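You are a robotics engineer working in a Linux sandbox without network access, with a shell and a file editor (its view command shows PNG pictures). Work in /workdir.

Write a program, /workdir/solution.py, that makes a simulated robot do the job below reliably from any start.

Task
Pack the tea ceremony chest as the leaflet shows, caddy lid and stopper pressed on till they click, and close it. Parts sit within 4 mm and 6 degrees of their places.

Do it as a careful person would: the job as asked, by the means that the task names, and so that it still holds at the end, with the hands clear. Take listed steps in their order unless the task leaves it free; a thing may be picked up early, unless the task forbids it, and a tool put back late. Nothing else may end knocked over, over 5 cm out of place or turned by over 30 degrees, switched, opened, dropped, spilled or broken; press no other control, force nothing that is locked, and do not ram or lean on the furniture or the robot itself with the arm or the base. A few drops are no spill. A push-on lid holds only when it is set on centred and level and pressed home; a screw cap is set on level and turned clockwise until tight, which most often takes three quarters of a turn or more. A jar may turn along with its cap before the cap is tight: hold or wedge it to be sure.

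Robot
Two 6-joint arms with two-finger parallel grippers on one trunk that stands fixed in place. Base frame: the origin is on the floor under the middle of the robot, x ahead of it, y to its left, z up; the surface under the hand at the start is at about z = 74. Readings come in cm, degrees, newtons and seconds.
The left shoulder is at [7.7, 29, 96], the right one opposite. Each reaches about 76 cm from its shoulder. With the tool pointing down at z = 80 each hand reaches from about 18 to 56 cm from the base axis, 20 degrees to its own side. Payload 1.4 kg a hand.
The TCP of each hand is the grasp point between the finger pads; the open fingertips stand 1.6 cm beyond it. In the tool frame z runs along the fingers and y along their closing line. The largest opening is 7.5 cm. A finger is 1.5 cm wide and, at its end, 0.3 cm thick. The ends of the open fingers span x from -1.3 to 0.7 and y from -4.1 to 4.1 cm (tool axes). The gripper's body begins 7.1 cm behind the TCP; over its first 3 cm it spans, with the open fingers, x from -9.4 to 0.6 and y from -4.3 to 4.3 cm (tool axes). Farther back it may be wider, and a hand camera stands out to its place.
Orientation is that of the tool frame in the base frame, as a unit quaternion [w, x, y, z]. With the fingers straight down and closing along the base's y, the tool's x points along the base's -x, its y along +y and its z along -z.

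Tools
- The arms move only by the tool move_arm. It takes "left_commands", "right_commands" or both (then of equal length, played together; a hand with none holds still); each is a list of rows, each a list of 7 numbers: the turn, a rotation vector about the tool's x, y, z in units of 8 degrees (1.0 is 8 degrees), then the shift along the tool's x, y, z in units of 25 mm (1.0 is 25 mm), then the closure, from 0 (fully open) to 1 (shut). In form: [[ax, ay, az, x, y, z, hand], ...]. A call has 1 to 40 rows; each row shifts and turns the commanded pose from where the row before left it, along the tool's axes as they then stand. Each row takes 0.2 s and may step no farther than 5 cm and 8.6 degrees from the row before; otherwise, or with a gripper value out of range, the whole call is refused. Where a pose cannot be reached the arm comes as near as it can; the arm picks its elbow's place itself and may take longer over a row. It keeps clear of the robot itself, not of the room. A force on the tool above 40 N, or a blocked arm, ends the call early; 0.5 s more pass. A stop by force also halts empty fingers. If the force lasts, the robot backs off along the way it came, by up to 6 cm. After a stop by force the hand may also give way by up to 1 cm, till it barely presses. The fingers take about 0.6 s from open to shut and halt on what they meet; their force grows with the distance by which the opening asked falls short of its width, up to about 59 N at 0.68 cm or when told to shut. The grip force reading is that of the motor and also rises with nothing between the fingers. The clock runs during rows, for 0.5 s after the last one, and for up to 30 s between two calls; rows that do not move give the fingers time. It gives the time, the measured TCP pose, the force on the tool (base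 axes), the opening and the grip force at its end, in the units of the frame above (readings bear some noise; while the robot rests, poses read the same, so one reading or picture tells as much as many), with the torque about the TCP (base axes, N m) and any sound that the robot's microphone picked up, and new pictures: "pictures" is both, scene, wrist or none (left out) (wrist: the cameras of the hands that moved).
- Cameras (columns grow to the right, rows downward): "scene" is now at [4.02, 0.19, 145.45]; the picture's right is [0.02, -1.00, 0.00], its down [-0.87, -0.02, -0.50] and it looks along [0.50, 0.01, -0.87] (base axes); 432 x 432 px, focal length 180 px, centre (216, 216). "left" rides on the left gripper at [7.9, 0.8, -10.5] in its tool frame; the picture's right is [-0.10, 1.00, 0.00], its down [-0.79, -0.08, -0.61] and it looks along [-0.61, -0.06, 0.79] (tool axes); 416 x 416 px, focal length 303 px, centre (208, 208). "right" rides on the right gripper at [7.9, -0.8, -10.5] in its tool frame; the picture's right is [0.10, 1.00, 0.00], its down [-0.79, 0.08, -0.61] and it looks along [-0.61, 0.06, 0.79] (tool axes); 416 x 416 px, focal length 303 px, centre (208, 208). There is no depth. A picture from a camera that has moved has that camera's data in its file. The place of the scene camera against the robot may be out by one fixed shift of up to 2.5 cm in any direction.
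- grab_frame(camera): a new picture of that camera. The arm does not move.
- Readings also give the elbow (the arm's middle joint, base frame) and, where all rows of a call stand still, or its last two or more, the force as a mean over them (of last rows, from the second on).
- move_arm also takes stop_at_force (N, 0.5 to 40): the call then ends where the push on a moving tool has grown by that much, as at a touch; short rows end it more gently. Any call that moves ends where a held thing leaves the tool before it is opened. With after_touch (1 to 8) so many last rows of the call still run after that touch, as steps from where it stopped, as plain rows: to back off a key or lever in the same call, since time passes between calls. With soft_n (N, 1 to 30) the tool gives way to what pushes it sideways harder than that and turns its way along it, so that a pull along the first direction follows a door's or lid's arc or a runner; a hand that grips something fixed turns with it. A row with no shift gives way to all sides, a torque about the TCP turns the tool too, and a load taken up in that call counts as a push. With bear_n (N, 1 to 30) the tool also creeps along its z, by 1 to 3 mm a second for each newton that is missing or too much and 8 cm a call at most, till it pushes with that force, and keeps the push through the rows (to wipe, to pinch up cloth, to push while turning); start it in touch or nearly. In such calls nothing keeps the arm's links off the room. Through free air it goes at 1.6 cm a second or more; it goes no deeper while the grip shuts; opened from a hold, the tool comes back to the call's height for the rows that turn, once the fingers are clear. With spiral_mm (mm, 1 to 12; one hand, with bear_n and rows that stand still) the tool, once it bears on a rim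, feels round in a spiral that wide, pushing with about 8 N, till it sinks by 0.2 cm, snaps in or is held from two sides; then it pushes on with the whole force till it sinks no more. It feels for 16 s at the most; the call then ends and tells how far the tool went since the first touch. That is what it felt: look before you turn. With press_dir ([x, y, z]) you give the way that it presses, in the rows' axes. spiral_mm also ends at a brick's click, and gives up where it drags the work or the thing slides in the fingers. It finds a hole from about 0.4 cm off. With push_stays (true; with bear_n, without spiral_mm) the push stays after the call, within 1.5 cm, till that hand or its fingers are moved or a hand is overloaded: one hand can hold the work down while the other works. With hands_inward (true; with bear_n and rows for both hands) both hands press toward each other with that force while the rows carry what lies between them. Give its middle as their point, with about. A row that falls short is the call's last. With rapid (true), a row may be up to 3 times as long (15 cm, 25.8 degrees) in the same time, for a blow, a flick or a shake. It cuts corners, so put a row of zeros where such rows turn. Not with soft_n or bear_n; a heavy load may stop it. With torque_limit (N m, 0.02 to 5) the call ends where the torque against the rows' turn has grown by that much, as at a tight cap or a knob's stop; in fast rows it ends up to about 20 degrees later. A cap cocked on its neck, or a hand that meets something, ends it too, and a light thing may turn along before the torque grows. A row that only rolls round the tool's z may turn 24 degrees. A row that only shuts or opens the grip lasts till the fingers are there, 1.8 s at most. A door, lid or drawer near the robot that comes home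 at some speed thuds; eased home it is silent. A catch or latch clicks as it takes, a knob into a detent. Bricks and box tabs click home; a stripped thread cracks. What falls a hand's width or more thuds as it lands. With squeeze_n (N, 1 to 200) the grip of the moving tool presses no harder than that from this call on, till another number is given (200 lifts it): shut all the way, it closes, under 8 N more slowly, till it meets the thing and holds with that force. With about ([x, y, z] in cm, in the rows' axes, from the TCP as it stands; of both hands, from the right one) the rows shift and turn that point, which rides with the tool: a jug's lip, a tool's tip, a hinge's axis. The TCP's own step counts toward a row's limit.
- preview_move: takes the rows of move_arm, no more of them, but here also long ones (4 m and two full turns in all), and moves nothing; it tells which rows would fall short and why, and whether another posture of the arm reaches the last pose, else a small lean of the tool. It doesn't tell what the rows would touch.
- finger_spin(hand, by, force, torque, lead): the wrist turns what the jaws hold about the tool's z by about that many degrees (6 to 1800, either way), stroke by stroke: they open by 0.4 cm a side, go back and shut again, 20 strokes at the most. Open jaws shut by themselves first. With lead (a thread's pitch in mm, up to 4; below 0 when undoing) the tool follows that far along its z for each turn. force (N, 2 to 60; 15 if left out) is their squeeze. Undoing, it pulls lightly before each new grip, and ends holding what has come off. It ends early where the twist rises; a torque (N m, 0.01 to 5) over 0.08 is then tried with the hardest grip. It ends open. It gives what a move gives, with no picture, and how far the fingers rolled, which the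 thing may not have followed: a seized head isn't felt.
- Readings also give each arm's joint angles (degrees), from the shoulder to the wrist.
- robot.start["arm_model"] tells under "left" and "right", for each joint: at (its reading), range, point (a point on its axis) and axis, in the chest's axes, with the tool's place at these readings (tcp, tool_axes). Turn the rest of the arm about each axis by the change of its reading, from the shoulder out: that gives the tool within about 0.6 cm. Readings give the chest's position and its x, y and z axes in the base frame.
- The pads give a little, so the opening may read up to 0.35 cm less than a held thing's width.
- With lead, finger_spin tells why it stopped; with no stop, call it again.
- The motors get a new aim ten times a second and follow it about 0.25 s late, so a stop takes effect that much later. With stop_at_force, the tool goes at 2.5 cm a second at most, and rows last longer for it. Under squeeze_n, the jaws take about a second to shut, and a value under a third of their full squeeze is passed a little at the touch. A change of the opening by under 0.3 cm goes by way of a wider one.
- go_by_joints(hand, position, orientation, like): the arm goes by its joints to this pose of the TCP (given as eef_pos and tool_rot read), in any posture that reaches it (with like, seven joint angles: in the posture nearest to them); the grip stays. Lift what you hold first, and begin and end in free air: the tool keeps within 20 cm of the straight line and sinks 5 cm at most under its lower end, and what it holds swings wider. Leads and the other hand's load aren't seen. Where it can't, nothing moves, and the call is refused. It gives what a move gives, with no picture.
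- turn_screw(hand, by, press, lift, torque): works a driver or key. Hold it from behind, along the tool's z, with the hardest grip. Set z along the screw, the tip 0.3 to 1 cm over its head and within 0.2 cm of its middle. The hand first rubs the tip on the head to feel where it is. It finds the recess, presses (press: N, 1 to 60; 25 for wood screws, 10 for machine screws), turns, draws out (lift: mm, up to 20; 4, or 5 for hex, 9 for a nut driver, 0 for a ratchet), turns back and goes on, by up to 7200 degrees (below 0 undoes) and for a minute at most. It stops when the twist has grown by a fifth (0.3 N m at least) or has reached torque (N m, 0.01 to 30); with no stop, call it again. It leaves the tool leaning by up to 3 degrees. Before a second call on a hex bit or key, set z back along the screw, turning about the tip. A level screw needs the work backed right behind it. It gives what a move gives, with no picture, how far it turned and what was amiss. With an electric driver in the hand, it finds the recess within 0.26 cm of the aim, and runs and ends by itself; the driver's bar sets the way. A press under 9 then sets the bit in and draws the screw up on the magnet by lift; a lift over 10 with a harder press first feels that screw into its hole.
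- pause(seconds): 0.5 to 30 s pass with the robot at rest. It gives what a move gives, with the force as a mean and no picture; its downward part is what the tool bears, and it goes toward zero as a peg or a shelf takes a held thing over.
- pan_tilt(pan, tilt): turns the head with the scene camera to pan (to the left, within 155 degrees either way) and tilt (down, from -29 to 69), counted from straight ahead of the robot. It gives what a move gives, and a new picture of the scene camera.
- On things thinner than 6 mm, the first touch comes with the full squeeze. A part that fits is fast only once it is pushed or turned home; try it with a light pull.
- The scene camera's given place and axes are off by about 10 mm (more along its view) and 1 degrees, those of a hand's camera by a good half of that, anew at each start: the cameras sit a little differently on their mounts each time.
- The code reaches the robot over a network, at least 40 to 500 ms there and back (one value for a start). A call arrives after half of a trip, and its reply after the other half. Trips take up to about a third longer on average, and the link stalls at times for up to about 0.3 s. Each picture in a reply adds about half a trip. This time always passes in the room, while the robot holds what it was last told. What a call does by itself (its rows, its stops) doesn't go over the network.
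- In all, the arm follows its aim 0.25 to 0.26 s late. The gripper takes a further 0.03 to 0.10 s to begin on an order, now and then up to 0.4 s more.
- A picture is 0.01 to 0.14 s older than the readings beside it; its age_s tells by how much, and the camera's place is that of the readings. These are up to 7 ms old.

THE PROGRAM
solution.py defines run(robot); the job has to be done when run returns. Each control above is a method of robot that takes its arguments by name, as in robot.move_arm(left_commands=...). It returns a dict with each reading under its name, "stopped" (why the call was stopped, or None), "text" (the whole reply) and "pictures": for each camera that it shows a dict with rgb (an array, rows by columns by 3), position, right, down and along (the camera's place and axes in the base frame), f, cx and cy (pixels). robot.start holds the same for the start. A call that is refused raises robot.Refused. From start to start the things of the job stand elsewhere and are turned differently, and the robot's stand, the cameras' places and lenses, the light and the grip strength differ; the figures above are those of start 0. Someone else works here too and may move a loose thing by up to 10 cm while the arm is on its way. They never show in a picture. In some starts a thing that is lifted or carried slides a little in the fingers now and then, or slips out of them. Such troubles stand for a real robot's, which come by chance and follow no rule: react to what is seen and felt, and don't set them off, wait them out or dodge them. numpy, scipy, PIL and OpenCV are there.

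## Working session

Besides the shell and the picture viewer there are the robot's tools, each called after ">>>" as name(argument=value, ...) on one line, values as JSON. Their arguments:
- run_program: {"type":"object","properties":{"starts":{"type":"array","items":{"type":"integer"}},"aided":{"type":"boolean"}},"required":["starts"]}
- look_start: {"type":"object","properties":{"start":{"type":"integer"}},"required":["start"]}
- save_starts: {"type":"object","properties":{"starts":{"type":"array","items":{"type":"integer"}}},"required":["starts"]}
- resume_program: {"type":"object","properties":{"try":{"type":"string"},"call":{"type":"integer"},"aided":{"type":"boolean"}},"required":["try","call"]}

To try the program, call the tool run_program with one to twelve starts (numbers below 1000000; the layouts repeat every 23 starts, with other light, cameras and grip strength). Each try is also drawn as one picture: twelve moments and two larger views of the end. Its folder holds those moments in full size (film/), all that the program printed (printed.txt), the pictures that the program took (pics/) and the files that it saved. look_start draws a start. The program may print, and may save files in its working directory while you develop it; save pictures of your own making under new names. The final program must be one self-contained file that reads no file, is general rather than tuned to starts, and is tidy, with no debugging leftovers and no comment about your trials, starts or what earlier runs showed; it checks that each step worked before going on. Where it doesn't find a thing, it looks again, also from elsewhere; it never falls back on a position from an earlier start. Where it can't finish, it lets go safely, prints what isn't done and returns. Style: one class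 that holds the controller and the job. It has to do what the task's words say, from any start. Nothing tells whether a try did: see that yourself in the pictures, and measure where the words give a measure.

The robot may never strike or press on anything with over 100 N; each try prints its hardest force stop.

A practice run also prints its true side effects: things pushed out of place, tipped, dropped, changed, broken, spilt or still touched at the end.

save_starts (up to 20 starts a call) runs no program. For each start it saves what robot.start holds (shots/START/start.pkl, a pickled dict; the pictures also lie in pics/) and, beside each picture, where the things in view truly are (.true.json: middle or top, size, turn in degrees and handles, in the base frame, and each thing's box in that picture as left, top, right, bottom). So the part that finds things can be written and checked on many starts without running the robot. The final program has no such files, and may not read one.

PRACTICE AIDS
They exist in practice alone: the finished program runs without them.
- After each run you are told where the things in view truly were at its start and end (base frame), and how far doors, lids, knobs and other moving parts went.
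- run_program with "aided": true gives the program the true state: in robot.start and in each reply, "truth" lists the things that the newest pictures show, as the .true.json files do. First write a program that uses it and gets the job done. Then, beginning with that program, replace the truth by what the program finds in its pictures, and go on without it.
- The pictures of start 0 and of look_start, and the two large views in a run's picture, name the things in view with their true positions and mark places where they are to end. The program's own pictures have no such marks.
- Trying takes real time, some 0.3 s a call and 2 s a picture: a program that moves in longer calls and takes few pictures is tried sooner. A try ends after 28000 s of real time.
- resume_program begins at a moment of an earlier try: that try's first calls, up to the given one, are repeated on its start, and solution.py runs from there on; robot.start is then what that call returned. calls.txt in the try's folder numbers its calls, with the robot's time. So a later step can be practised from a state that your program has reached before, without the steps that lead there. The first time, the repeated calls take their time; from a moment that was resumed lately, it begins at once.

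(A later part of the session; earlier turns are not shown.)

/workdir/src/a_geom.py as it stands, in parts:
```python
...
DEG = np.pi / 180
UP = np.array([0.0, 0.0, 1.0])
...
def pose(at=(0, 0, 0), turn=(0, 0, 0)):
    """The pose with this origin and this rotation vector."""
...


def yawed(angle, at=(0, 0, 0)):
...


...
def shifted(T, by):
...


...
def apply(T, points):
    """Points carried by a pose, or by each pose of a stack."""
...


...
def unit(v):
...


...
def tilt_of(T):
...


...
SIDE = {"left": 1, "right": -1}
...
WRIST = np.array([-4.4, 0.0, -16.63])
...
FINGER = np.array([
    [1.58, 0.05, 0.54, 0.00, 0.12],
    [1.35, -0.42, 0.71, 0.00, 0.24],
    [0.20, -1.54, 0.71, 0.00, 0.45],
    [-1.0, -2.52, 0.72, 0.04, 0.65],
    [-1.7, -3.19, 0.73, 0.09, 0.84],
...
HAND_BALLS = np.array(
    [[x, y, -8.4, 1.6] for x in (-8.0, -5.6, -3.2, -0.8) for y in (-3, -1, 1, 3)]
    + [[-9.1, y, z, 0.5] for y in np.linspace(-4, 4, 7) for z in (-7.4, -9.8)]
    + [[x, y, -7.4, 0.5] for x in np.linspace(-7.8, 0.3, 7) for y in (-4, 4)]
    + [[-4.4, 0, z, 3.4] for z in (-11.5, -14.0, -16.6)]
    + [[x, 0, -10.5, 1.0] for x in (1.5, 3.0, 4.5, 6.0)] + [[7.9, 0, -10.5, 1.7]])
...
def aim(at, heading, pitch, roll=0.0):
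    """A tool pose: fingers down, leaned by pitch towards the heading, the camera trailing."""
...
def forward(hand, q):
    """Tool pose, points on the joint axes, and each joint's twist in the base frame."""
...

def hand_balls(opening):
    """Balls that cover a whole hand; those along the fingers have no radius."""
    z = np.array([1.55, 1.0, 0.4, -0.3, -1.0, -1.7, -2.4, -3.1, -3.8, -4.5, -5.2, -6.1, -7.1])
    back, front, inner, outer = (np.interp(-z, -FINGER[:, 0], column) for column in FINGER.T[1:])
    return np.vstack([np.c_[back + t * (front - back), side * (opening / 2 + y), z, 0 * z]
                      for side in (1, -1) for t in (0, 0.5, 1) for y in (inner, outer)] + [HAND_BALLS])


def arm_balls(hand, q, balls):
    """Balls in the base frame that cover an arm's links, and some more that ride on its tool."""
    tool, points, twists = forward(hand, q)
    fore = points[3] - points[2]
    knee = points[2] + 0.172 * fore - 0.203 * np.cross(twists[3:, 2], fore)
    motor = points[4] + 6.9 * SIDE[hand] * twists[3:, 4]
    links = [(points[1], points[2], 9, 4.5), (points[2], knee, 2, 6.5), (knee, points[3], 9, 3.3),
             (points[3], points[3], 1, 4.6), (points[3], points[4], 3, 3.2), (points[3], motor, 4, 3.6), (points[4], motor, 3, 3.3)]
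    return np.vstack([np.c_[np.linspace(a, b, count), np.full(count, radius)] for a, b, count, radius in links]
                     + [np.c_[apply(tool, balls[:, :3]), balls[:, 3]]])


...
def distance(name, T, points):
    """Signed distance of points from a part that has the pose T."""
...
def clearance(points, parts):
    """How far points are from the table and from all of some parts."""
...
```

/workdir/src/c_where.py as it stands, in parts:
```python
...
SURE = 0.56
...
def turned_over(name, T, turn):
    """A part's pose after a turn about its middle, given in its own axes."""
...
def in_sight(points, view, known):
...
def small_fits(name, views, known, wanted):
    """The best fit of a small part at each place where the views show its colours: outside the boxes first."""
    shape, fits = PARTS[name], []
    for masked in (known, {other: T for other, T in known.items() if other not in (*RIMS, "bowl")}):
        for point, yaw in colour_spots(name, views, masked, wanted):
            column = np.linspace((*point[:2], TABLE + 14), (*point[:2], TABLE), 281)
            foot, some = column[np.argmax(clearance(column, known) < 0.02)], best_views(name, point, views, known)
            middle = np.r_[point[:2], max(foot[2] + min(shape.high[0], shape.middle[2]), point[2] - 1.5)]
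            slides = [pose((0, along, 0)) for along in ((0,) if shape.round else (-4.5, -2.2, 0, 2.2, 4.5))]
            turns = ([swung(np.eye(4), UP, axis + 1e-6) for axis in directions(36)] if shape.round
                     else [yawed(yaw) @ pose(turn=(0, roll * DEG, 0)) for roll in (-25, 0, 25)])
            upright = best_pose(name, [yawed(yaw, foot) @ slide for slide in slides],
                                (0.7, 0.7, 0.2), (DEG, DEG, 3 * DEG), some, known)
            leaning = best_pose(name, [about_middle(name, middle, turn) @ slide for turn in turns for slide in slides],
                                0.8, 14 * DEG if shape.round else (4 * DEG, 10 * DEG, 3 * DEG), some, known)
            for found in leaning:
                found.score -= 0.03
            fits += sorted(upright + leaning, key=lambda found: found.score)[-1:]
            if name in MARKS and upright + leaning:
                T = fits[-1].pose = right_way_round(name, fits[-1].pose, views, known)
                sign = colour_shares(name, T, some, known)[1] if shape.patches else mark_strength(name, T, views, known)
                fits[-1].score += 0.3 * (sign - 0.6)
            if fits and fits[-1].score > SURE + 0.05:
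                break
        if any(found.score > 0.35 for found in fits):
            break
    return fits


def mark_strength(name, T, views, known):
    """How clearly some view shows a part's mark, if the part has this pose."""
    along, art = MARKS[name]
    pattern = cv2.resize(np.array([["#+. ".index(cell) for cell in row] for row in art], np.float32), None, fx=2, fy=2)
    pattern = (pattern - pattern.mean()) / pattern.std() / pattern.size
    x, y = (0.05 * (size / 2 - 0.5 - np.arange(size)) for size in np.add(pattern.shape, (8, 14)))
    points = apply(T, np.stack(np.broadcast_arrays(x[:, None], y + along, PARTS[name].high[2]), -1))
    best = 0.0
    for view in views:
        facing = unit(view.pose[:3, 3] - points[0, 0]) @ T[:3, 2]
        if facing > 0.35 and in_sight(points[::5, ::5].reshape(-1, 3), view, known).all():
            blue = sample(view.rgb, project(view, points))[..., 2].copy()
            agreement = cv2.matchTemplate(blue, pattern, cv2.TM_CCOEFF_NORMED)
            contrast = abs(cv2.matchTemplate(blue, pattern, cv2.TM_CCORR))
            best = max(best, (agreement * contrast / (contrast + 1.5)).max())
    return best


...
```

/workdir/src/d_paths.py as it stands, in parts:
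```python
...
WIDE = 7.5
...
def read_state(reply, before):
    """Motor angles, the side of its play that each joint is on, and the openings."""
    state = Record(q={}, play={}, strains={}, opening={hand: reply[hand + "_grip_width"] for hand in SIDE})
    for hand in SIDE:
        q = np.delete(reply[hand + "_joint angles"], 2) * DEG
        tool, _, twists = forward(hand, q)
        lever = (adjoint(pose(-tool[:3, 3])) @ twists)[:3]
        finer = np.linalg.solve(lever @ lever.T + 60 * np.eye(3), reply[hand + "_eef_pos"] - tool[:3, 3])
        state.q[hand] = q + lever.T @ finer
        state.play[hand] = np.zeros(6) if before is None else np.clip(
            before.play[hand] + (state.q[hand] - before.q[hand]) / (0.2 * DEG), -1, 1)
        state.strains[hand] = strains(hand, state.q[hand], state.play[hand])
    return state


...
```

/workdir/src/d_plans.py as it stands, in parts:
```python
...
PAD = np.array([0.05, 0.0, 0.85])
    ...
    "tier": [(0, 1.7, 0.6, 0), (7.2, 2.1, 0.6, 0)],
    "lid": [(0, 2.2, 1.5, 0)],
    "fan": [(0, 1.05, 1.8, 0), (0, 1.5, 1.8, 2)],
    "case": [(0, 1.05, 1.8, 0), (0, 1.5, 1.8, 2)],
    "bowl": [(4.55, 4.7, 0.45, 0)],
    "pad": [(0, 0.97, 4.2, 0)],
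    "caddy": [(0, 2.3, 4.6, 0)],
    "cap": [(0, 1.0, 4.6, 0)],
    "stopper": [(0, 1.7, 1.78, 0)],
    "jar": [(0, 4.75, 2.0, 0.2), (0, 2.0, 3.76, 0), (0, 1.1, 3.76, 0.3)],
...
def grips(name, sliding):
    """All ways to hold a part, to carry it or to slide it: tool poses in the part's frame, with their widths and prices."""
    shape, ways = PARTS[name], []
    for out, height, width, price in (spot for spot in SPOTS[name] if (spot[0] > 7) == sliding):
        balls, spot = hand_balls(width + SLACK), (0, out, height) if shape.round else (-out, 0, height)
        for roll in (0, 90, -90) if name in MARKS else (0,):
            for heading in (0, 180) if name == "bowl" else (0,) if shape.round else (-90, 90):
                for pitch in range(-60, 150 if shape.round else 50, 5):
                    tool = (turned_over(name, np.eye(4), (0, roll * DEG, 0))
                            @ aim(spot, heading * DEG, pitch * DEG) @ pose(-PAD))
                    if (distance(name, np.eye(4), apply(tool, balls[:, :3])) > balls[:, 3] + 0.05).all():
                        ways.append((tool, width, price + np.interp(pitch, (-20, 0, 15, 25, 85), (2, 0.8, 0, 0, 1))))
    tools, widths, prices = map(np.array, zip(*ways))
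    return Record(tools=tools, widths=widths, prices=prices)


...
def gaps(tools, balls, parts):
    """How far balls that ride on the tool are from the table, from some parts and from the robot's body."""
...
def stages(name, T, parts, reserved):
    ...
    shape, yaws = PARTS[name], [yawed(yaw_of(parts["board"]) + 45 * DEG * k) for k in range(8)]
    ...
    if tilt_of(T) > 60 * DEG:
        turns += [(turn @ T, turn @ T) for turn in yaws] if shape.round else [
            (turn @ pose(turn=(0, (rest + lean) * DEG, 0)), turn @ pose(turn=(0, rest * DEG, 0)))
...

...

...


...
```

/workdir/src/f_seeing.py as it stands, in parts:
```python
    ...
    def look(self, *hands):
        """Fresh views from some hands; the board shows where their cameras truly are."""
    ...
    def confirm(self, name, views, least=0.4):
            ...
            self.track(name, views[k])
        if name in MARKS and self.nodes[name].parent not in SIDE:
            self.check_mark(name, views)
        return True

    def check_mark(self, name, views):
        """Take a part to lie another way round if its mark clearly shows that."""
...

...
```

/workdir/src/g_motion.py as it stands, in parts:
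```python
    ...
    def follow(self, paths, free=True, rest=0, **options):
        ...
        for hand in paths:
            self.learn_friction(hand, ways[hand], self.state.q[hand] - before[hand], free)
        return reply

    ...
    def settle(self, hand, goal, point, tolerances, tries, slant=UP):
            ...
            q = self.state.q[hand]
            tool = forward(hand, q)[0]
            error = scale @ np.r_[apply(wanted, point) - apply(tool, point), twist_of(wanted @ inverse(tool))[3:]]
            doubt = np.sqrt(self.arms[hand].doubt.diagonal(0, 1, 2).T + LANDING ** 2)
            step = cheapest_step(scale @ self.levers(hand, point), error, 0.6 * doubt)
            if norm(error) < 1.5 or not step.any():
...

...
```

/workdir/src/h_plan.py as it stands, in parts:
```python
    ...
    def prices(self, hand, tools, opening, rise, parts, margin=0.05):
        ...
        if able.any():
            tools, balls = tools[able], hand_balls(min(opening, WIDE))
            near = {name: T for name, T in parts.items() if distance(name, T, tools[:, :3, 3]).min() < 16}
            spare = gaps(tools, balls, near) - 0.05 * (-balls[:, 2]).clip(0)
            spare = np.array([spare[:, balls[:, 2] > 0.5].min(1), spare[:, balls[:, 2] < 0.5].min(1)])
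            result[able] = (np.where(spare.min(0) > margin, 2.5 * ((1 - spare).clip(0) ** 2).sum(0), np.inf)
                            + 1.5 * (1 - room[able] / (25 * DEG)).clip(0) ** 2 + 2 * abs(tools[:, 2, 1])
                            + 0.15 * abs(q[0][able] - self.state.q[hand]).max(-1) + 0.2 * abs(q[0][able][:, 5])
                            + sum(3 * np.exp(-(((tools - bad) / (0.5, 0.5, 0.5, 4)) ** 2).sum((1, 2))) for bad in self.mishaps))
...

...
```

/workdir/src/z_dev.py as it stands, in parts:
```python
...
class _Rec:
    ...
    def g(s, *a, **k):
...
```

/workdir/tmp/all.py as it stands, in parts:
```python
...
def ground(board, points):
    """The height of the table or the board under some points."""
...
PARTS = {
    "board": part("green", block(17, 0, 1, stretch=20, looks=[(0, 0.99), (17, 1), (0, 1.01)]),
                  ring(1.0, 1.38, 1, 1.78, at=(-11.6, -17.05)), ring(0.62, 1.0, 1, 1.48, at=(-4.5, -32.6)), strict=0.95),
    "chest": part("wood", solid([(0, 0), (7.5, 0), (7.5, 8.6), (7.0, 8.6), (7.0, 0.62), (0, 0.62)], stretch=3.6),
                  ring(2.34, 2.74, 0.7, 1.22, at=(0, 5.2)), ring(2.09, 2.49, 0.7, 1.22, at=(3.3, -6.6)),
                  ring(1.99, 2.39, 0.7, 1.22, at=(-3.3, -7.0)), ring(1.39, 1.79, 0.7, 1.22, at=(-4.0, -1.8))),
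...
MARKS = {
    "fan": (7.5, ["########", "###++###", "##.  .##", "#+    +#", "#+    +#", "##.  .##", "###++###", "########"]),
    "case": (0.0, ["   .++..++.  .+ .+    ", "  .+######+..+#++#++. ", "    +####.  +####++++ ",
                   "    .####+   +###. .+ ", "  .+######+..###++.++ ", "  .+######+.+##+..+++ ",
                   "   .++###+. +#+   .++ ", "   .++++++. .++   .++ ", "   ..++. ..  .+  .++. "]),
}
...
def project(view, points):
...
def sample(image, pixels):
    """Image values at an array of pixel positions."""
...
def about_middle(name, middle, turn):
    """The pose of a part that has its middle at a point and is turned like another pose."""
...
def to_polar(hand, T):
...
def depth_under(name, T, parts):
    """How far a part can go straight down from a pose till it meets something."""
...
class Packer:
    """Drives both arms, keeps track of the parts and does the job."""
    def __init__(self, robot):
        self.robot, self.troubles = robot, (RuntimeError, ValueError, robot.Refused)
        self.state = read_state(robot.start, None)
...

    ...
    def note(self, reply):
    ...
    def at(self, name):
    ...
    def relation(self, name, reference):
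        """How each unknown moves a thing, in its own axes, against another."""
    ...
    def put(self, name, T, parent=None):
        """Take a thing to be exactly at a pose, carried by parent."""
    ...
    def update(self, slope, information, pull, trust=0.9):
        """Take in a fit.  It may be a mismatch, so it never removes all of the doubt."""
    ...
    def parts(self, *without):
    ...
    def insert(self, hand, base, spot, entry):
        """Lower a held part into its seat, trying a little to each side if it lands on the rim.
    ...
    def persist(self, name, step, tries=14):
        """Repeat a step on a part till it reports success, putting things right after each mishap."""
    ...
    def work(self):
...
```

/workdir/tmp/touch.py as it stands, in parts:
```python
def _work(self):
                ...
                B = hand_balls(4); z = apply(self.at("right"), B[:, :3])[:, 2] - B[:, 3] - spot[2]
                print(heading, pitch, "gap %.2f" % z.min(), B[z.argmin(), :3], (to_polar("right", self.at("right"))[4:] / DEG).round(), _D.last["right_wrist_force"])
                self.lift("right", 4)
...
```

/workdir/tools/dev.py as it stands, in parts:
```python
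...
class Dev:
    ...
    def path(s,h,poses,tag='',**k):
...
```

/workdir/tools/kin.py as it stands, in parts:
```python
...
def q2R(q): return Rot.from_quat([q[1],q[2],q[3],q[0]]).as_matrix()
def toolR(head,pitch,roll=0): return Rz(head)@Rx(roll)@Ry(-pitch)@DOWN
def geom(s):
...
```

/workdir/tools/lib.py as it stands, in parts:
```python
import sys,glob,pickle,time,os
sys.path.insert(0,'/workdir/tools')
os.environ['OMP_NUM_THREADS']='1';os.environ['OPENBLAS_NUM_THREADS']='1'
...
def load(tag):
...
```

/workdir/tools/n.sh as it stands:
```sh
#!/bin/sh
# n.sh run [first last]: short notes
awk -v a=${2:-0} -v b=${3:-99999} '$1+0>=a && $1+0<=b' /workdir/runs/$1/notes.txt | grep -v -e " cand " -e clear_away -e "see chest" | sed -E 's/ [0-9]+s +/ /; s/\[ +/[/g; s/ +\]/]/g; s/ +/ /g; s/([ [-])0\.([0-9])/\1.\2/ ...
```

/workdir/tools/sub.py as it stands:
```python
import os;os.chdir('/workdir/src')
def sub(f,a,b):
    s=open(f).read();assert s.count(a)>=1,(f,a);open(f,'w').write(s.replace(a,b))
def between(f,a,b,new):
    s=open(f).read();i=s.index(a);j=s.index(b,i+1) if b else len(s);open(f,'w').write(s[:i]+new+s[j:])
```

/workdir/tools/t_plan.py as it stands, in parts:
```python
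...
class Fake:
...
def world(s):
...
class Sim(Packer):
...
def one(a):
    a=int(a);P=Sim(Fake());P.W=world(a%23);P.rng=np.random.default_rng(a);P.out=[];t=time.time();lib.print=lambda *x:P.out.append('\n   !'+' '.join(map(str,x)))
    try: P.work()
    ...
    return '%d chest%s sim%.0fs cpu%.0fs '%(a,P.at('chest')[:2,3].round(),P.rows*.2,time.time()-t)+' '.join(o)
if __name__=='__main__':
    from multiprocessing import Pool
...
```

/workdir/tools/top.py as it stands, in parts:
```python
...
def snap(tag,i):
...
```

```bash
cd /workdir/src; PYTHONPATH=../tools python - <<'E'
from sub import *
# holder's open end
sub('c_where.py','''            if fits and fits[-1].score > SURE + 0.05:
                break
''','''            if fits and fits[-1].score > SURE + 0.05:
                break
''')
sub('c_where.py','''        if any(found.score > 0.35 for found in fits):
            break
    return fits
''','''        if any(found.score > 0.35 for found in fits):
            break
    for found in fits:
        if name == "holder" and abs(found.pose[2, 2]) < 0.5:
            evidence = hollowness(name, found.pose, views, known)
            found.pose = turned_over(name, found.pose, (np.pi * (evidence < 0), 0, 0))
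            found.score = min(found.score, SURE - 0.05 + abs(evidence) / 4)
    return fits


def hollowness(name, T, views, known):
    """How much some views speak for a lying cup being open at its top: the open end is the darker one."""
    shape, evidence = PARTS[name], 0.0
    for view in views:
        for side in (-1, 1):
            points = apply(T, np.vstack([(1 + side) * shape.middle, 0.9 * shape.points + 0.1 * shape.middle]))
            facing = side * unit(view.pose[:3, 3] - points[0]) @ T[:3, 2]
            if facing > 0.15 and in_sight(points[:1], view, known).all():
                light = sample(view.rgb, project(view, points)).mean(1) + 1
                evidence += side * facing * np.clip(np.log(0.32 * np.percentile(light, 75) / light[0]), -0.5, 0.5)
    return evidence
''')
# finger contact outline
between('a_geom.py','def hand_balls','def arm_balls','''def hand_balls(opening):
    """Balls that cover a whole hand.  Those along the fingers have no radius; the pads end squarer than they look."""
    z = np.array([1.58, 1.0, 0.4, -0.3, -1.0, -1.7, -2.4, -3.1, -3.8, -4.5, -5.2, -6.1, -7.1])
    back, front, inner, outer = (np.interp(-z, -FINGER[:, 0], column) for column in FINGER.T[1:])
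    back[0], front[0], back[-3:] = -0.68, 0.64, -9.4
    return np.vstack([np.c_[back + t * (front - back), side * (opening / 2 + y), z, 0 * z]
                      for side in (1, -1) for t in (0, 0.5, 1) for y in (inner, outer)] + [HAND_BALLS])


def wrist_motors(hand, tools, q):
    """The middles of the two motors behind the hand, for a stack of tool poses and their joint angles."""
    bearing, slope = -SIDE[hand] * q[:, :1], q[:, 1:4].sum(1, keepdims=True)
    out = np.c_[np.cos(bearing), np.sin(bearing), 0 * bearing]
    return apply(tools, WRIST[None]) - np.stack([6.9 * (np.cos(slope) * out - np.sin(slope) * UP),
                                                 7.4 * (np.sin(slope) * out + np.cos(slope) * UP)], 1)


''')
sub('h_plan.py','''            tools, balls = tools[able], hand_balls(min(opening, WIDE))
            near = {name: T for name, T in parts.items() if distance(name, T, tools[:, :3, 3]).min() < 16}
            spare = gaps(tools, balls, near) - 0.05 * (-balls[:, 2]).clip(0)
            spare = np.array([spare[:, balls[:, 2] > 0.5].min(1), spare[:, balls[:, 2] < 0.5].min(1)])
''','''            tools, q, balls = tools[able], q[0][able], hand_balls(min(opening, WIDE))
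            near = {name: T for name, T in parts.items() if distance(name, T, tools[:, :3, 3]).min() < 20}
            spare = gaps(tools, balls, near) - 0.05 * (-balls[:, 2]).clip(0)
            spare = np.array([spare[:, balls[:, 2] > 0.5].min(1), spare[:, balls[:, 2] < 0.5].min(1),
                              clearance(wrist_motors(hand, tools, q), near).min(1) - 4.8])
''')
sub('h_plan.py','0.15 * abs(q[0][able] - self.state.q[hand]).max(-1) + 0.2 * abs(q[0][able][:, 5])','0.15 * abs(q - self.state.q[hand]).max(-1) + 0.2 * abs(q[:, 5])')
sub('d_plans.py','''                    tool = (turned_over(name, np.eye(4), (0, roll * DEG, 0))
                            @ aim(spot, heading * DEG, pitch * DEG) @ pose(-PAD))
''','''                    short = yawed(heading * DEG)[:3, 0] * 0.35 * np.sin(pitch * DEG) ** 3
                    tool = (turned_over(name, np.eye(4), (0, roll * DEG, 0))
                            @ aim(spot - short, heading * DEG, pitch * DEG) @ pose(-PAD))
''')
sub('d_plans.py','"lid": [(0, 2.2, 1.5, 0)]','"lid": [(0, 2.33, 1.5, 0)]')
sub('d_plans.py','''        turns += [(turn @ T, turn @ T) for turn in yaws] if shape.round else [''','''        lying = T if tilt_of(T) < 120 * DEG else pose(turn=(0, np.pi / 2, 0))
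        turns += [(turn @ lying, turn @ lying) for turn in yaws] if shape.round else [''')
# contact
sub('d_paths.py','''    """Motor angles, the side of its play that each joint is on, and the openings."""
    state = Record(q={}, play={}, strains={}, opening={hand: reply[hand + "_grip_width"] for hand in SIDE})
''','''    """Motor angles, the side of its play that each joint is on, the openings, and which hand bears on something."""
    state = Record(q={}, play={}, strains={}, opening={hand: reply[hand + "_grip_width"] for hand in SIDE},
                   bearing={hand: reply[hand + "_wrist_force"][2] > 2.8 for hand in SIDE})
''')
sub('g_motion.py','self.state.q[hand] - before[hand], free)','self.state.q[hand] - before[hand], free and not self.state.bearing[hand])')
sub('g_motion.py','''            tool = forward(hand, q)[0]
            error = scale''','''            tool = forward(hand, q)[0]
            if self.state.bearing[hand]:
                wanted = shifted(wanted, UP * max(apply(tool - wanted, point)[2] + 0.07, 0))
            error = scale''')
# resting parts
sub('f_seeing.py','''        if name in MARKS and self.nodes[name].parent not in SIDE:
            self.check_mark(name, views)
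        return True
''','''        if self.nodes[name].parent == "board":
            self.bed(name)
        if name in MARKS and self.nodes[name].parent not in SIDE:
            self.check_mark(name, views)
        return True

    def bed(self, name):
        """Take in that a loose part, which is seen close over the table or the board, touches it."""
        for _ in range(2):
            T, points = self.at(name), PARTS[name].points
            room = clearance(apply(T, points), {"board": self.at("board")}) - 0.07 * max(T[2, 2], 0)
            lever = np.r_[T[2, :3], np.cross(points[room.argmin()] if T[2, 2] < 0.99 else UP, T[2, :3])] / 0.08
            if room.min() < 0.7 and (T[2, 2] < 0.99 or not PARTS[name].round):
                self.update(self.relation(name, "board"), np.outer(lever, lever), -lever * room.min() / 0.08)
''')
between('f_seeing.py','    def bed','    def check_mark','''    def bed(self, name):
        """Take in that a lying part, which is seen close over the table or the board, touches it."""
        for _ in range(2):
            T, points = self.at(name), PARTS[name].points
            room = clearance(apply(T, points), {"board": self.at("board")})
            lever = np.r_[T[2, :3], np.cross(points[room.argmin()], T[2, :3])]
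            if room.min() < 0.7:
                self.update(self.relation(name, "board"), 200 * np.outer(lever, lever), -200 * lever * room.min())

''')
sub('f_seeing.py','''        if self.nodes[name].parent == "board":
            self.bed(name)''','''        if self.nodes[name].parent == "board" and tilt_of(T) > 30 * DEG:
            self.bed(name)''')
E
cd ../tools; python - <<'E'
import re
s=open('t_plan.py').read()
s=s.replace("    a=int(a);P=Sim(Fake());P.W=world(a%23);","    a,*flip=str(a).split(':');a=int(a);P=Sim(Fake());P.W=world(a%23)\n    for n in flip: T=P.W[n];P.W[n]=turned_over(n,T,(np.pi,0,0))\n    ")
open('t_plan.py','w').write(s)
E
(brief=1 timeout 1500 python t_plan.py $(seq 0 22) 19:holder:tube:jar:whisk:stopper:caddy > ../tmp/plan.txt 2>&1 &) ; sleep 560; cut -c1-420 ../tmp/plan.txt
```

```text
0 chest[39. -1.] sim604s cpu32s 
1 chest[39. -1.] sim629s cpu33s Rstop:1.7/20 RAKE SEARCH Rpad:1.0/25 PHIT-0.2
2 chest[39. -1.] sim639s cpu37s Lfan:0.8/60> HIT-0.2 HIT-0.3
3 chest[39. -0.] sim619s cpu32s 
4 chest[40.  2.] sim603s cpu34s 
5 chest[36.  7.] sim598s cpu31s 
6 chest[39. -3.] sim292s cpu24s Rstop:1.7/15 RAKE SEARCH 
   !Trying again: the pad lies where no grip brings it to its place 
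   FAIL the pad could not be brought to its place
7 chest[39. -1.] sim252s cpu24s Rstop:1.7/15 RAKE 
   !Trying again: the pad lies where no grip brings it to its place SEARCH 
   FAIL the pad could not be brought to its place
8 chest[39. -2.] sim637s cpu35s Rtube:3.7/130> Rtube:3.7/50 NOWATCH
9 chest[39. -2.] sim673s cpu36s Rstop:1.7/90> Rstop:1.7/55>
10 chest[40.  9.] sim627s cpu32s Rstop:1.7/35 RAKE SEARCH Rpad:1.0/25 PHIT-0.3
11 chest[39. -1.] sim607s cpu32s 
12 chest[ 40. -12.] sim667s cpu40s Rtube:1.1/140> Rwhis:5.8/-55>
13 chest[39. -1.] sim593s cpu32s 
14 chest[39. -6.] sim615s cpu36s Rtube:1.1/135> Rtube:3.7/55 NOWATCH
15 chest[40.  4.] sim725s cpu47s Rjar:4.8/65> Rwhis:1.1/135> Rwhis:5.8/70> HIT-0.1
16 chest[39. -2.] sim652s cpu32s Lfan:1.5/15>
17 chest[40.  4.] sim658s cpu36s Lhold:2.4/80> Lhold:3.3/60>
18 chest[39. -2.] sim635s cpu34s Lcase:1.5/5>
19 chest[39. -1.] sim595s cpu31s 
20 chest[39. -2.] sim667s cpu41s Rjar:2.0/135> Rjar:4.8/65>
21 chest[39. -2.] sim634s cpu31s Lfan:1.5/15>
22 chest[40.  5.] sim615s cpu30s 
19 chest[39. -1.] sim425s cpu75s Rtube:1.1/135> Rtube:3.7/60> Lhold:1.1/140> HIT-0.7 Lhold:3.3/55> Rjar:1.1/135> Rjar:4.8/60> Rjar:4.8/20 RAKE 
   !Trying again: the stopper lies where no grip brings it to its place SEARCH 
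   FAIL the stopper could not be brought to its place
```

```bash
cd /workdir/tools; cat > ../tmp/q.py <<'E'
import sys;sys.path.insert(0,'/workdir/tools')
from top import *
def show(tag,i,h,P=None):
    P=P or snap(tag,i);l=load(tag);P.note(l[i][2]);T=P.at(h)
    B=hand_balls(P.state.opening[h]);pts=apply(T,B[:,:3]);g=clearance(pts,{'board':P.at('board')})-B[:,3]
    m=wrist_motors(h,T[None],P.state.q[h][None])[0]
    print(tag,i,'pitch,roll',(to_polar(h,T)[4:]/DEG).round(),'tip %.2f base %.2f'%(g[B[:,2]>.5].min(),g[B[:,2]<-5].min()),'q6 %.0f'%(P.state.q[h][5]/DEG),'motors z',m[:,2].round(1),'F',l[i][2][h+'_wrist_force'],pts[B[:,2]<-5][g[B[:,2]<-5].argmin()].round())
for a in '026_start32:252:right 026_start32:276:right 026_start15:456:right 026_start15:204:right 026_start20:441:right 026_start20:254:right 024_start12:466:right 024_start12:140:right 026_start17:171:left'.split():
    tag,i,h=a.split(':');show(tag,int(i),h)
l=load('027_start0');P=Packer(Record(Refused=Exception,start=l[0][2]));P.put('board',pose((44.5,2,74)))
for i,(c,k,r) in enumerate(l[:32]):
    if r.get('right_wrist_force',[0,0,0])[2]>4: show('027_start0',i,'right',P)
E
python ../tmp/q.py; ./n.sh 024_start2 | grep -A4 "pick fan" | head -5
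```

```text
026_start32 252 pitch,roll [-39.  10.] tip 0.25 base -0.32 q6 34 motors z [82.8 92.7] F [-0.3, 0.3, 7.9] [ 24. -54.  74.]
026_start32 276 pitch,roll [-39.   1.] tip 0.13 base -0.24 q6 38 motors z [81.9 91.9] F [1.9, -0.7, 1.6] [ 23. -54.  74.]
026_start15 456 pitch,roll [-37.  -1.] tip 0.75 base -0.10 q6 -93 motors z [87.8 94.5] F [5.4, 1.8, 5.0] [ 47. -27.  75.]
026_start15 204 pitch,roll [-30.  -1.] tip 0.98 base 2.43 q6 61 motors z [87.4 96.1] F [4.2, -2.1, 3.4] [ 51. -48.  76.]
026_start20 441 pitch,roll [-27.  -1.] tip 0.06 base 1.02 q6 -88 motors z [88.5 95.9] F [-2.2, 2.5, 6.7] [ 47. -32.  76.]
026_start20 254 pitch,roll [-25. -32.] tip 0.25 base 1.15 q6 -53 motors z [90.7 96.3] F [1.8, 2.0, 2.4] [ 58. -10.  76.]
024_start12 466 pitch,roll [-26.  16.] tip -0.00 base 1.63 q6 27 motors z [87.1 96. ] F [-3.0, -1.8, 4.1] [ 36. -70.  76.]
024_start12 140 pitch,roll [-35.  -1.] tip 0.90 base 2.24 q6 51 motors z [86.  95.5] F [0.1, 0.5, 1.2] [ 32. -52.  77.]
026_start17 171 pitch,roll [-29.   1.] tip 0.40 base 1.99 q6 87 motors z [88.2 95.9] F [-0.2, 1.4, -0.8] [38. 63. 76.]
027_start0 17 pitch,roll [-42.   1.] tip 0.87 base -0.01 q6 -64 motors z [83.7 92.9] F [-7.4, 2.9, 7.7] [ 53. -46.  74.]
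027_start0 21 pitch,roll [-33.   0.] tip 0.14 base 1.03 q6 -69 motors z [85.9 94.6] F [-6.0, 2.5, 5.2] [ 53. -46.  75.]
027_start0 25 pitch,roll [-22.   0.] tip 0.09 base 3.03 q6 -74 motors z [88.7 96.9] F [-2.1, 2.2, 4.9] [ 53. -46.  77.]
027_start0 29 pitch,roll [-10.   0.] tip 0.09 base 5.22 q6 -79 motors z [91.1 98.8] F [-0.4, 1.1, 4.7] [ 53. -46.  79.]
584 pick fan left h0.8 p50 stage at [26. 26.55 74.23] t70 TRUE [25.6, 26.6, 74.9] 90
587 see fan True l93/143 
589 see fan True l88/147 
594 settle 4 [.29 -.08 .51]
595 picked fan True w 1.63
```

```bash
cd /workdir/src; PYTHONPATH=../tools python - <<'E'
from sub import *
sub('d_plans.py','"pad": [(0, 0.97, 4.2, 0)]','"pad": [(0, 1.05, 4.2, 0)]')
sub('d_plans.py','"cap": [(0, 1.0, 4.6, 0)]','"cap": [(0, 1.07, 4.6, 0)]')
sub('d_plans.py','"caddy": [(0, 2.3, 4.6, 0)]','"caddy": [(0, 2.3, 4.6, 0), (0, 1.8, 4.5, 0.6)]')
sub('d_plans.py','"stopper": [(0, 1.7, 1.78, 0)]','"stopper": [(0, 1.75, 1.78, 0), (0, 1.05, 1.78, 0.6)]')
sub('d_plans.py','"fan": [(0, 1.05, 1.8, 0)','"fan": [(0, 1.12, 1.8, 0)')
sub('d_plans.py','"case": [(0, 1.05, 1.8, 0)','"case": [(0, 1.12, 1.8, 0)')
E
cd ../tools; timeout 570 python t_plan.py 1 6 7 10 9 2 8 16 19:whisk:stopper:caddy | cut -c1-520
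```

```text
1 chest[39. -1.] sim634s cpu33s Rlid:2.3/15 Lches:7.0/25 Rtube:4.4/25 Rbowl:4.7/25 Lhold:3.3/5 Rjar:4.8/15 Rstop:1.7/20 Rpad:1.0/45> Rpad:1.1/15 Rwhis:5.8/15 Rcadd:2.3/25 Rline:4.8/15 Lcap:1.1/35 Ltier:1.7/15 Lfan:1.1/5 Lcase:1.5/15 Rlid:2.3/20
6 chest[39. -3.] sim635s cpu31s Llid:2.3/15 Rches:7.0/30 Rtube:4.4/25 Rbowl:4.7/25 Lhold:3.3/10 Rjar:4.8/15 Rstop:1.8/15 Rpad:1.0/50> Rpad:1.1/15 Rwhis:5.8/25 Rcadd:2.3/25 Rline:4.8/20 Rcap:1.1/10 Ltier:1.7/25 Lfan:1.5/15 Lcase:1.5/25 Llid:2.3/25
7 chest[39. -1.] sim628s cpu31s Rlid:2.3/15 Lches:7.0/25 Rtube:4.4/25 Rbowl:4.7/25 Lhold:3.3/5 Rjar:4.8/15 Rstop:1.8/15 Rpad:1.0/50> Rpad:1.1/15 Rwhis:5.8/15 Rcadd:2.3/15 Rline:4.8/15 Rcap:1.1/15 Ltier:1.7/15 Lfan:1.5/15 Lcase:1.5/25 Rlid:2.3/15
10 chest[40.  9.] sim648s cpu30s Rlid:2.3/25 Lches:7.0/15 Ltube:3.7/50 Rbowl:4.7/30 Lhold:3.3/5 Rjar:4.8/30 Rstop:1.8/35 Rpad:1.0/45> Lpad:1.1/15 Rwhis:5.8/25 Rcadd:2.3/45 Rline:4.8/15 Rcap:1.1/30 Ltier:1.7/15 Lfan:1.1/0 Lcase:1.5/15 Rlid:2.3/35
9 chest[39. -2.] sim639s cpu33s Llid:2.3/15 Rches:7.0/25 Rtube:4.4/25 Rbowl:4.7/20 Lhold:3.3/35 Rjar:4.8/15 Rstop:1.8/-45> Rstop:1.8/15 Rpad:1.1/15 Rwhis:5.8/15 Rcadd:2.3/15 Rline:4.8/15 Rcap:1.1/15 Ltier:1.7/15 Lfan:1.5/15 Lcase:1.5/20 Llid:2.3/20
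2 chest[39. -1.] sim640s cpu35s Rlid:2.3/15 Lches:7.0/25 Rtube:4.4/25 Rbowl:4.7/25 Lhold:3.3/10 Rjar:4.8/20 Rstop:1.8/15 Rpad:1.1/15 Rwhis:5.8/15 Rcadd:2.3/20 Rline:4.8/15 Rcap:1.1/15 Ltier:1.7/15 Lfan:0.8/55> HIT-0.3 HIT-0.5 Lfan:1.5/15 Lcase:1.5/15 Rlid:2.3/15
8 chest[39. -2.] sim637s cpu33s Llid:2.3/15 Rches:7.0/25 Rtube:3.7/130> Rtube:3.7/50 NOWATCH Rbowl:4.7/20 Lhold:3.3/15 Rjar:4.8/15 Rstop:1.8/15 Rpad:1.1/15 Rwhis:5.8/15 Rcadd:2.3/15 Rline:4.8/15 Rcap:1.1/20 Ltier:1.7/25 Lfan:1.5/15 Lcase:1.5/25 Llid:2.3/20
16 chest[39. -2.] sim649s cpu33s Llid:2.3/20 Rches:7.0/40 Rtube:4.4/25 Rbowl:4.7/25 Lhold:3.3/5 Rjar:4.8/15 Rstop:1.8/20 Rpad:1.1/25 Rwhis:5.8/15 Rcadd:2.3/20 Rline:4.8/20 Rcap:1.1/55 Ltier:2.1/15 Ltier:1.7/25 Lfan:1.1/0> Lfan:1.5/15 Lcase:1.5/25 Llid:2.3/25
19 chest[39. -1.] sim218s cpu53s Rlid:2.3/15 Lches:7.0/25 Rtube:4.4/25 Rbowl:4.7/30 Lhold:3.3/5 Rjar:4.8/20 RAKE 
   !Trying again: the stopper lies where no grip brings it to its place SEARCH 
   FAIL the stopper could not be brought to its place
```

```bash
cd /workdir/tools; cat > t_fallen.py <<'E'
from t_plan import *
import collections
def states(s):
    f=f'/workdir/tmp/st{s}.pkl'
    if not os.path.exists(f):
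        P=Sim(Fake());P.W=world(s%23);P.rng=np.random.default_rng(s);P.out=[];S={};mv=P.move
        def move(n,b,sp):
            if b!='board' and n not in S: S[n]=pickle.dumps({k:v for k,v in vars(P).items() if k not in('robot','move','troubles')})
            return mv(n,b,sp)
        P.move=move;P.work();pickle.dump(S,open(f,'wb'))
    return pickle.load(open(f,'rb'))
TILT=dict(whisk=96,caddy=85)
def case(a):
    s,n,kind,seed=a;P=Sim(Fake());vars(P).update(pickle.loads(states(s)[n]));P.out=[];rng=np.random.default_rng([s,seed,len(n),ord(n[0])]);parts=P.parts(n);sh=PARTS[n]
    lib.print=lambda *x:P.out.append('!'+' '.join(map(str,x))[14:50]);t=time.time()
    for _ in range(3000):
        c=P.at(n)[:3,3]+rng.normal(size=3)*[6,6,0] if kind!='in' else P.at('chest')[:3,3]+rng.uniform(-1,1,3)*[6,9,0]
        tilt=180 if kind=='over' else 0 if kind=='up' or n in('pad','cap','bowl','tier','lid') else TILT.get(n,90)
        T=about_middle(n,np.r_[c[:2],95],yawed(rng.uniform(0,7))@pose(turn=(0,tilt*DEG,0)));T=shifted(T,-UP*depth_under(n,T,parts));p=apply(T,sh.points);g=ground(parts['board'],p)
        if kind=='in':
            T=shifted(T,-UP*min(0,clearance(p,parts).min()))
            if p[:,2].min()<77.2: break
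        elif 27<c[0]<70 and np.ptp(g)==0 and p[:,2].min()<g[0]+.1: T=shifted(T,UP*(g[0]-p[:,2].min()));break
    else: return a,None,''
    P.put(n,T,'board');ok=True
    try: P.persist(n,P.pack,7)
    except RuntimeError: ok=False
    o=[x for k,x in enumerate(P.out) if x not in P.out[max(0,k-3):k]]
    return a,ok,'%s ax%s gap%.1f %.0fs '%(c[:2].round(),T[:2,2].round(1),min(distance(m,W,p).min() for m,W in parts.items() if m!='board'),time.time()-t)+' '.join(o)
if __name__=='__main__':
    from multiprocessing import Pool
    kind=sys.argv[1];names=sys.argv[2].split(',');L=list(map(int,sys.argv[3:])) or [0,3,5,11,13,18,19,22];Pool(2).map(states,L,1);R=collections.defaultdict(list)
    for a,ok,o in Pool(2).imap(case,[(s,n,kind,0) for n in names for s in L]):
        R[a[1]].append('-' if ok is None else str(o.count(':')) if ok else 'X')
        if ok is False or 'v' in os.environ: print(*a[:2],o[:170],flush=True)
    print(*['%s %s |'%(n,''.join(r)) for n,r in R.items()])
E
timeout 575 python t_fallen.py lie tube,holder,jar,stopper,whisk,caddy,linen,fan,case
```

```text
0 stopper [ 69. -29.] ax[ 0.4 -0.9] gap4.6 25s RAKE SEARCH !the stopper lies where no grip bring
19 stopper [ 49. -13.] ax[-0.8 -0.6] gap0.9 26s RAKE !the stopper lies where no grip bring SEARCH
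tube 23222222 | holder 33333322 | jar 23222332 | stopper X21333X2 | whisk 32222322 | caddy 12221122 | linen 21211212 | fan 22222222 | case 22222222 |
```

```bash
cd /workdir && ls && ls src tools tmp | head -120 && wc -l src/*.py && cat tools/build.sh && cat tmp/x.py
```

```text
__pycache__
old
pics
runs
shots
solution.py
src
start0
sv
tmp
tools
src:
a_geom.py
b_parts.py
c_colour.py
c_vision.py
c_where.py
d_paths.py
d_plans.py
e_class.py
f_belief.py
f_seeing.py
g_motion.py
h_plan.py
i_handle.py
y_job.py
z_dev.py

tmp:
B.pkl
all.py
c100.pkl
c101.pkl
c102.pkl
c107.pkl
c116.pkl
c117.pkl
c118.pkl
c119.pkl
c120.pkl
c121.pkl
c127.pkl
c129.pkl
c132.pkl
c135.pkl
c137.pkl
cal1.pkl
cal2.pkl
col.pkl
find.txt
fing.pkl
m.png
m2.png
m3.png
plan.txt
pv.py
q.py
st0.pkl
st11.pkl
st13.pkl
st18.pkl
st19.pkl
st22.pkl
st3.pkl
st5.pkl
touch.py
v1.py
w0.pkl
w021_start8.pkl
w021_start9.pkl
w10.pkl
w100.pkl
w101.pkl
w102.pkl
w107.pkl
w11.pkl
w116.pkl
w117.pkl
w118.pkl
w119.pkl
w12.pkl
w120.pkl
w121.pkl
w127.pkl
w129.pkl
w13.pkl
w132.pkl
w135.pkl
w137.pkl
w19.pkl
w2.pkl
w4.pkl
w6.pkl
w8.pkl
w9.pkl
x.py

tools:
blk.py
body.py
build.sh
cache.py
cal1.py
cal2.py
calls.py
closeups.py
colours.py
crops.py
dbg_plan.py
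dev.py
edgestat.py
ends.py
ev.sh
faces.py
far.py
fing.py
fitfing.py
fitfing2.py
fr.py
fr2.py
full.py
grid.py
kin.py
kin0.py
label.py
lagdata.py
layouts.py
leads.py
lib.py
mapcheck.py
meet.py
   346 src/a_geom.py
    51 src/b_parts.py
    37 src/c_colour.py
   187 src/c_vision.py
   275 src/c_where.py
   104 src/d_paths.py
   199 src/d_plans.py
    28 src/e_class.py
   107 src/f_belief.py
   241 src/f_seeing.py
   179 src/g_motion.py
    93 src/h_plan.py
   243 src/i_handle.py
   162 src/y_job.py
    71 src/z_dev.py
  2323 total
#!/bin/sh
# build.sh [final]
cd /workdir
if [ "$1" = final ]; then cat src/[a-y]_*.py > solution.py; else cat src/[a-y]_*.py $@ src/z_dev.py > solution.py; fi
python -m py_compile solution.py && wc -l solution.py
def _stop(self, name, step, tries=3, _p=Packer.persist):
    if _D.clock > 2000: raise KeyError('time')
    return _p(self, name, step, 8)
Packer.persist = _stop
```

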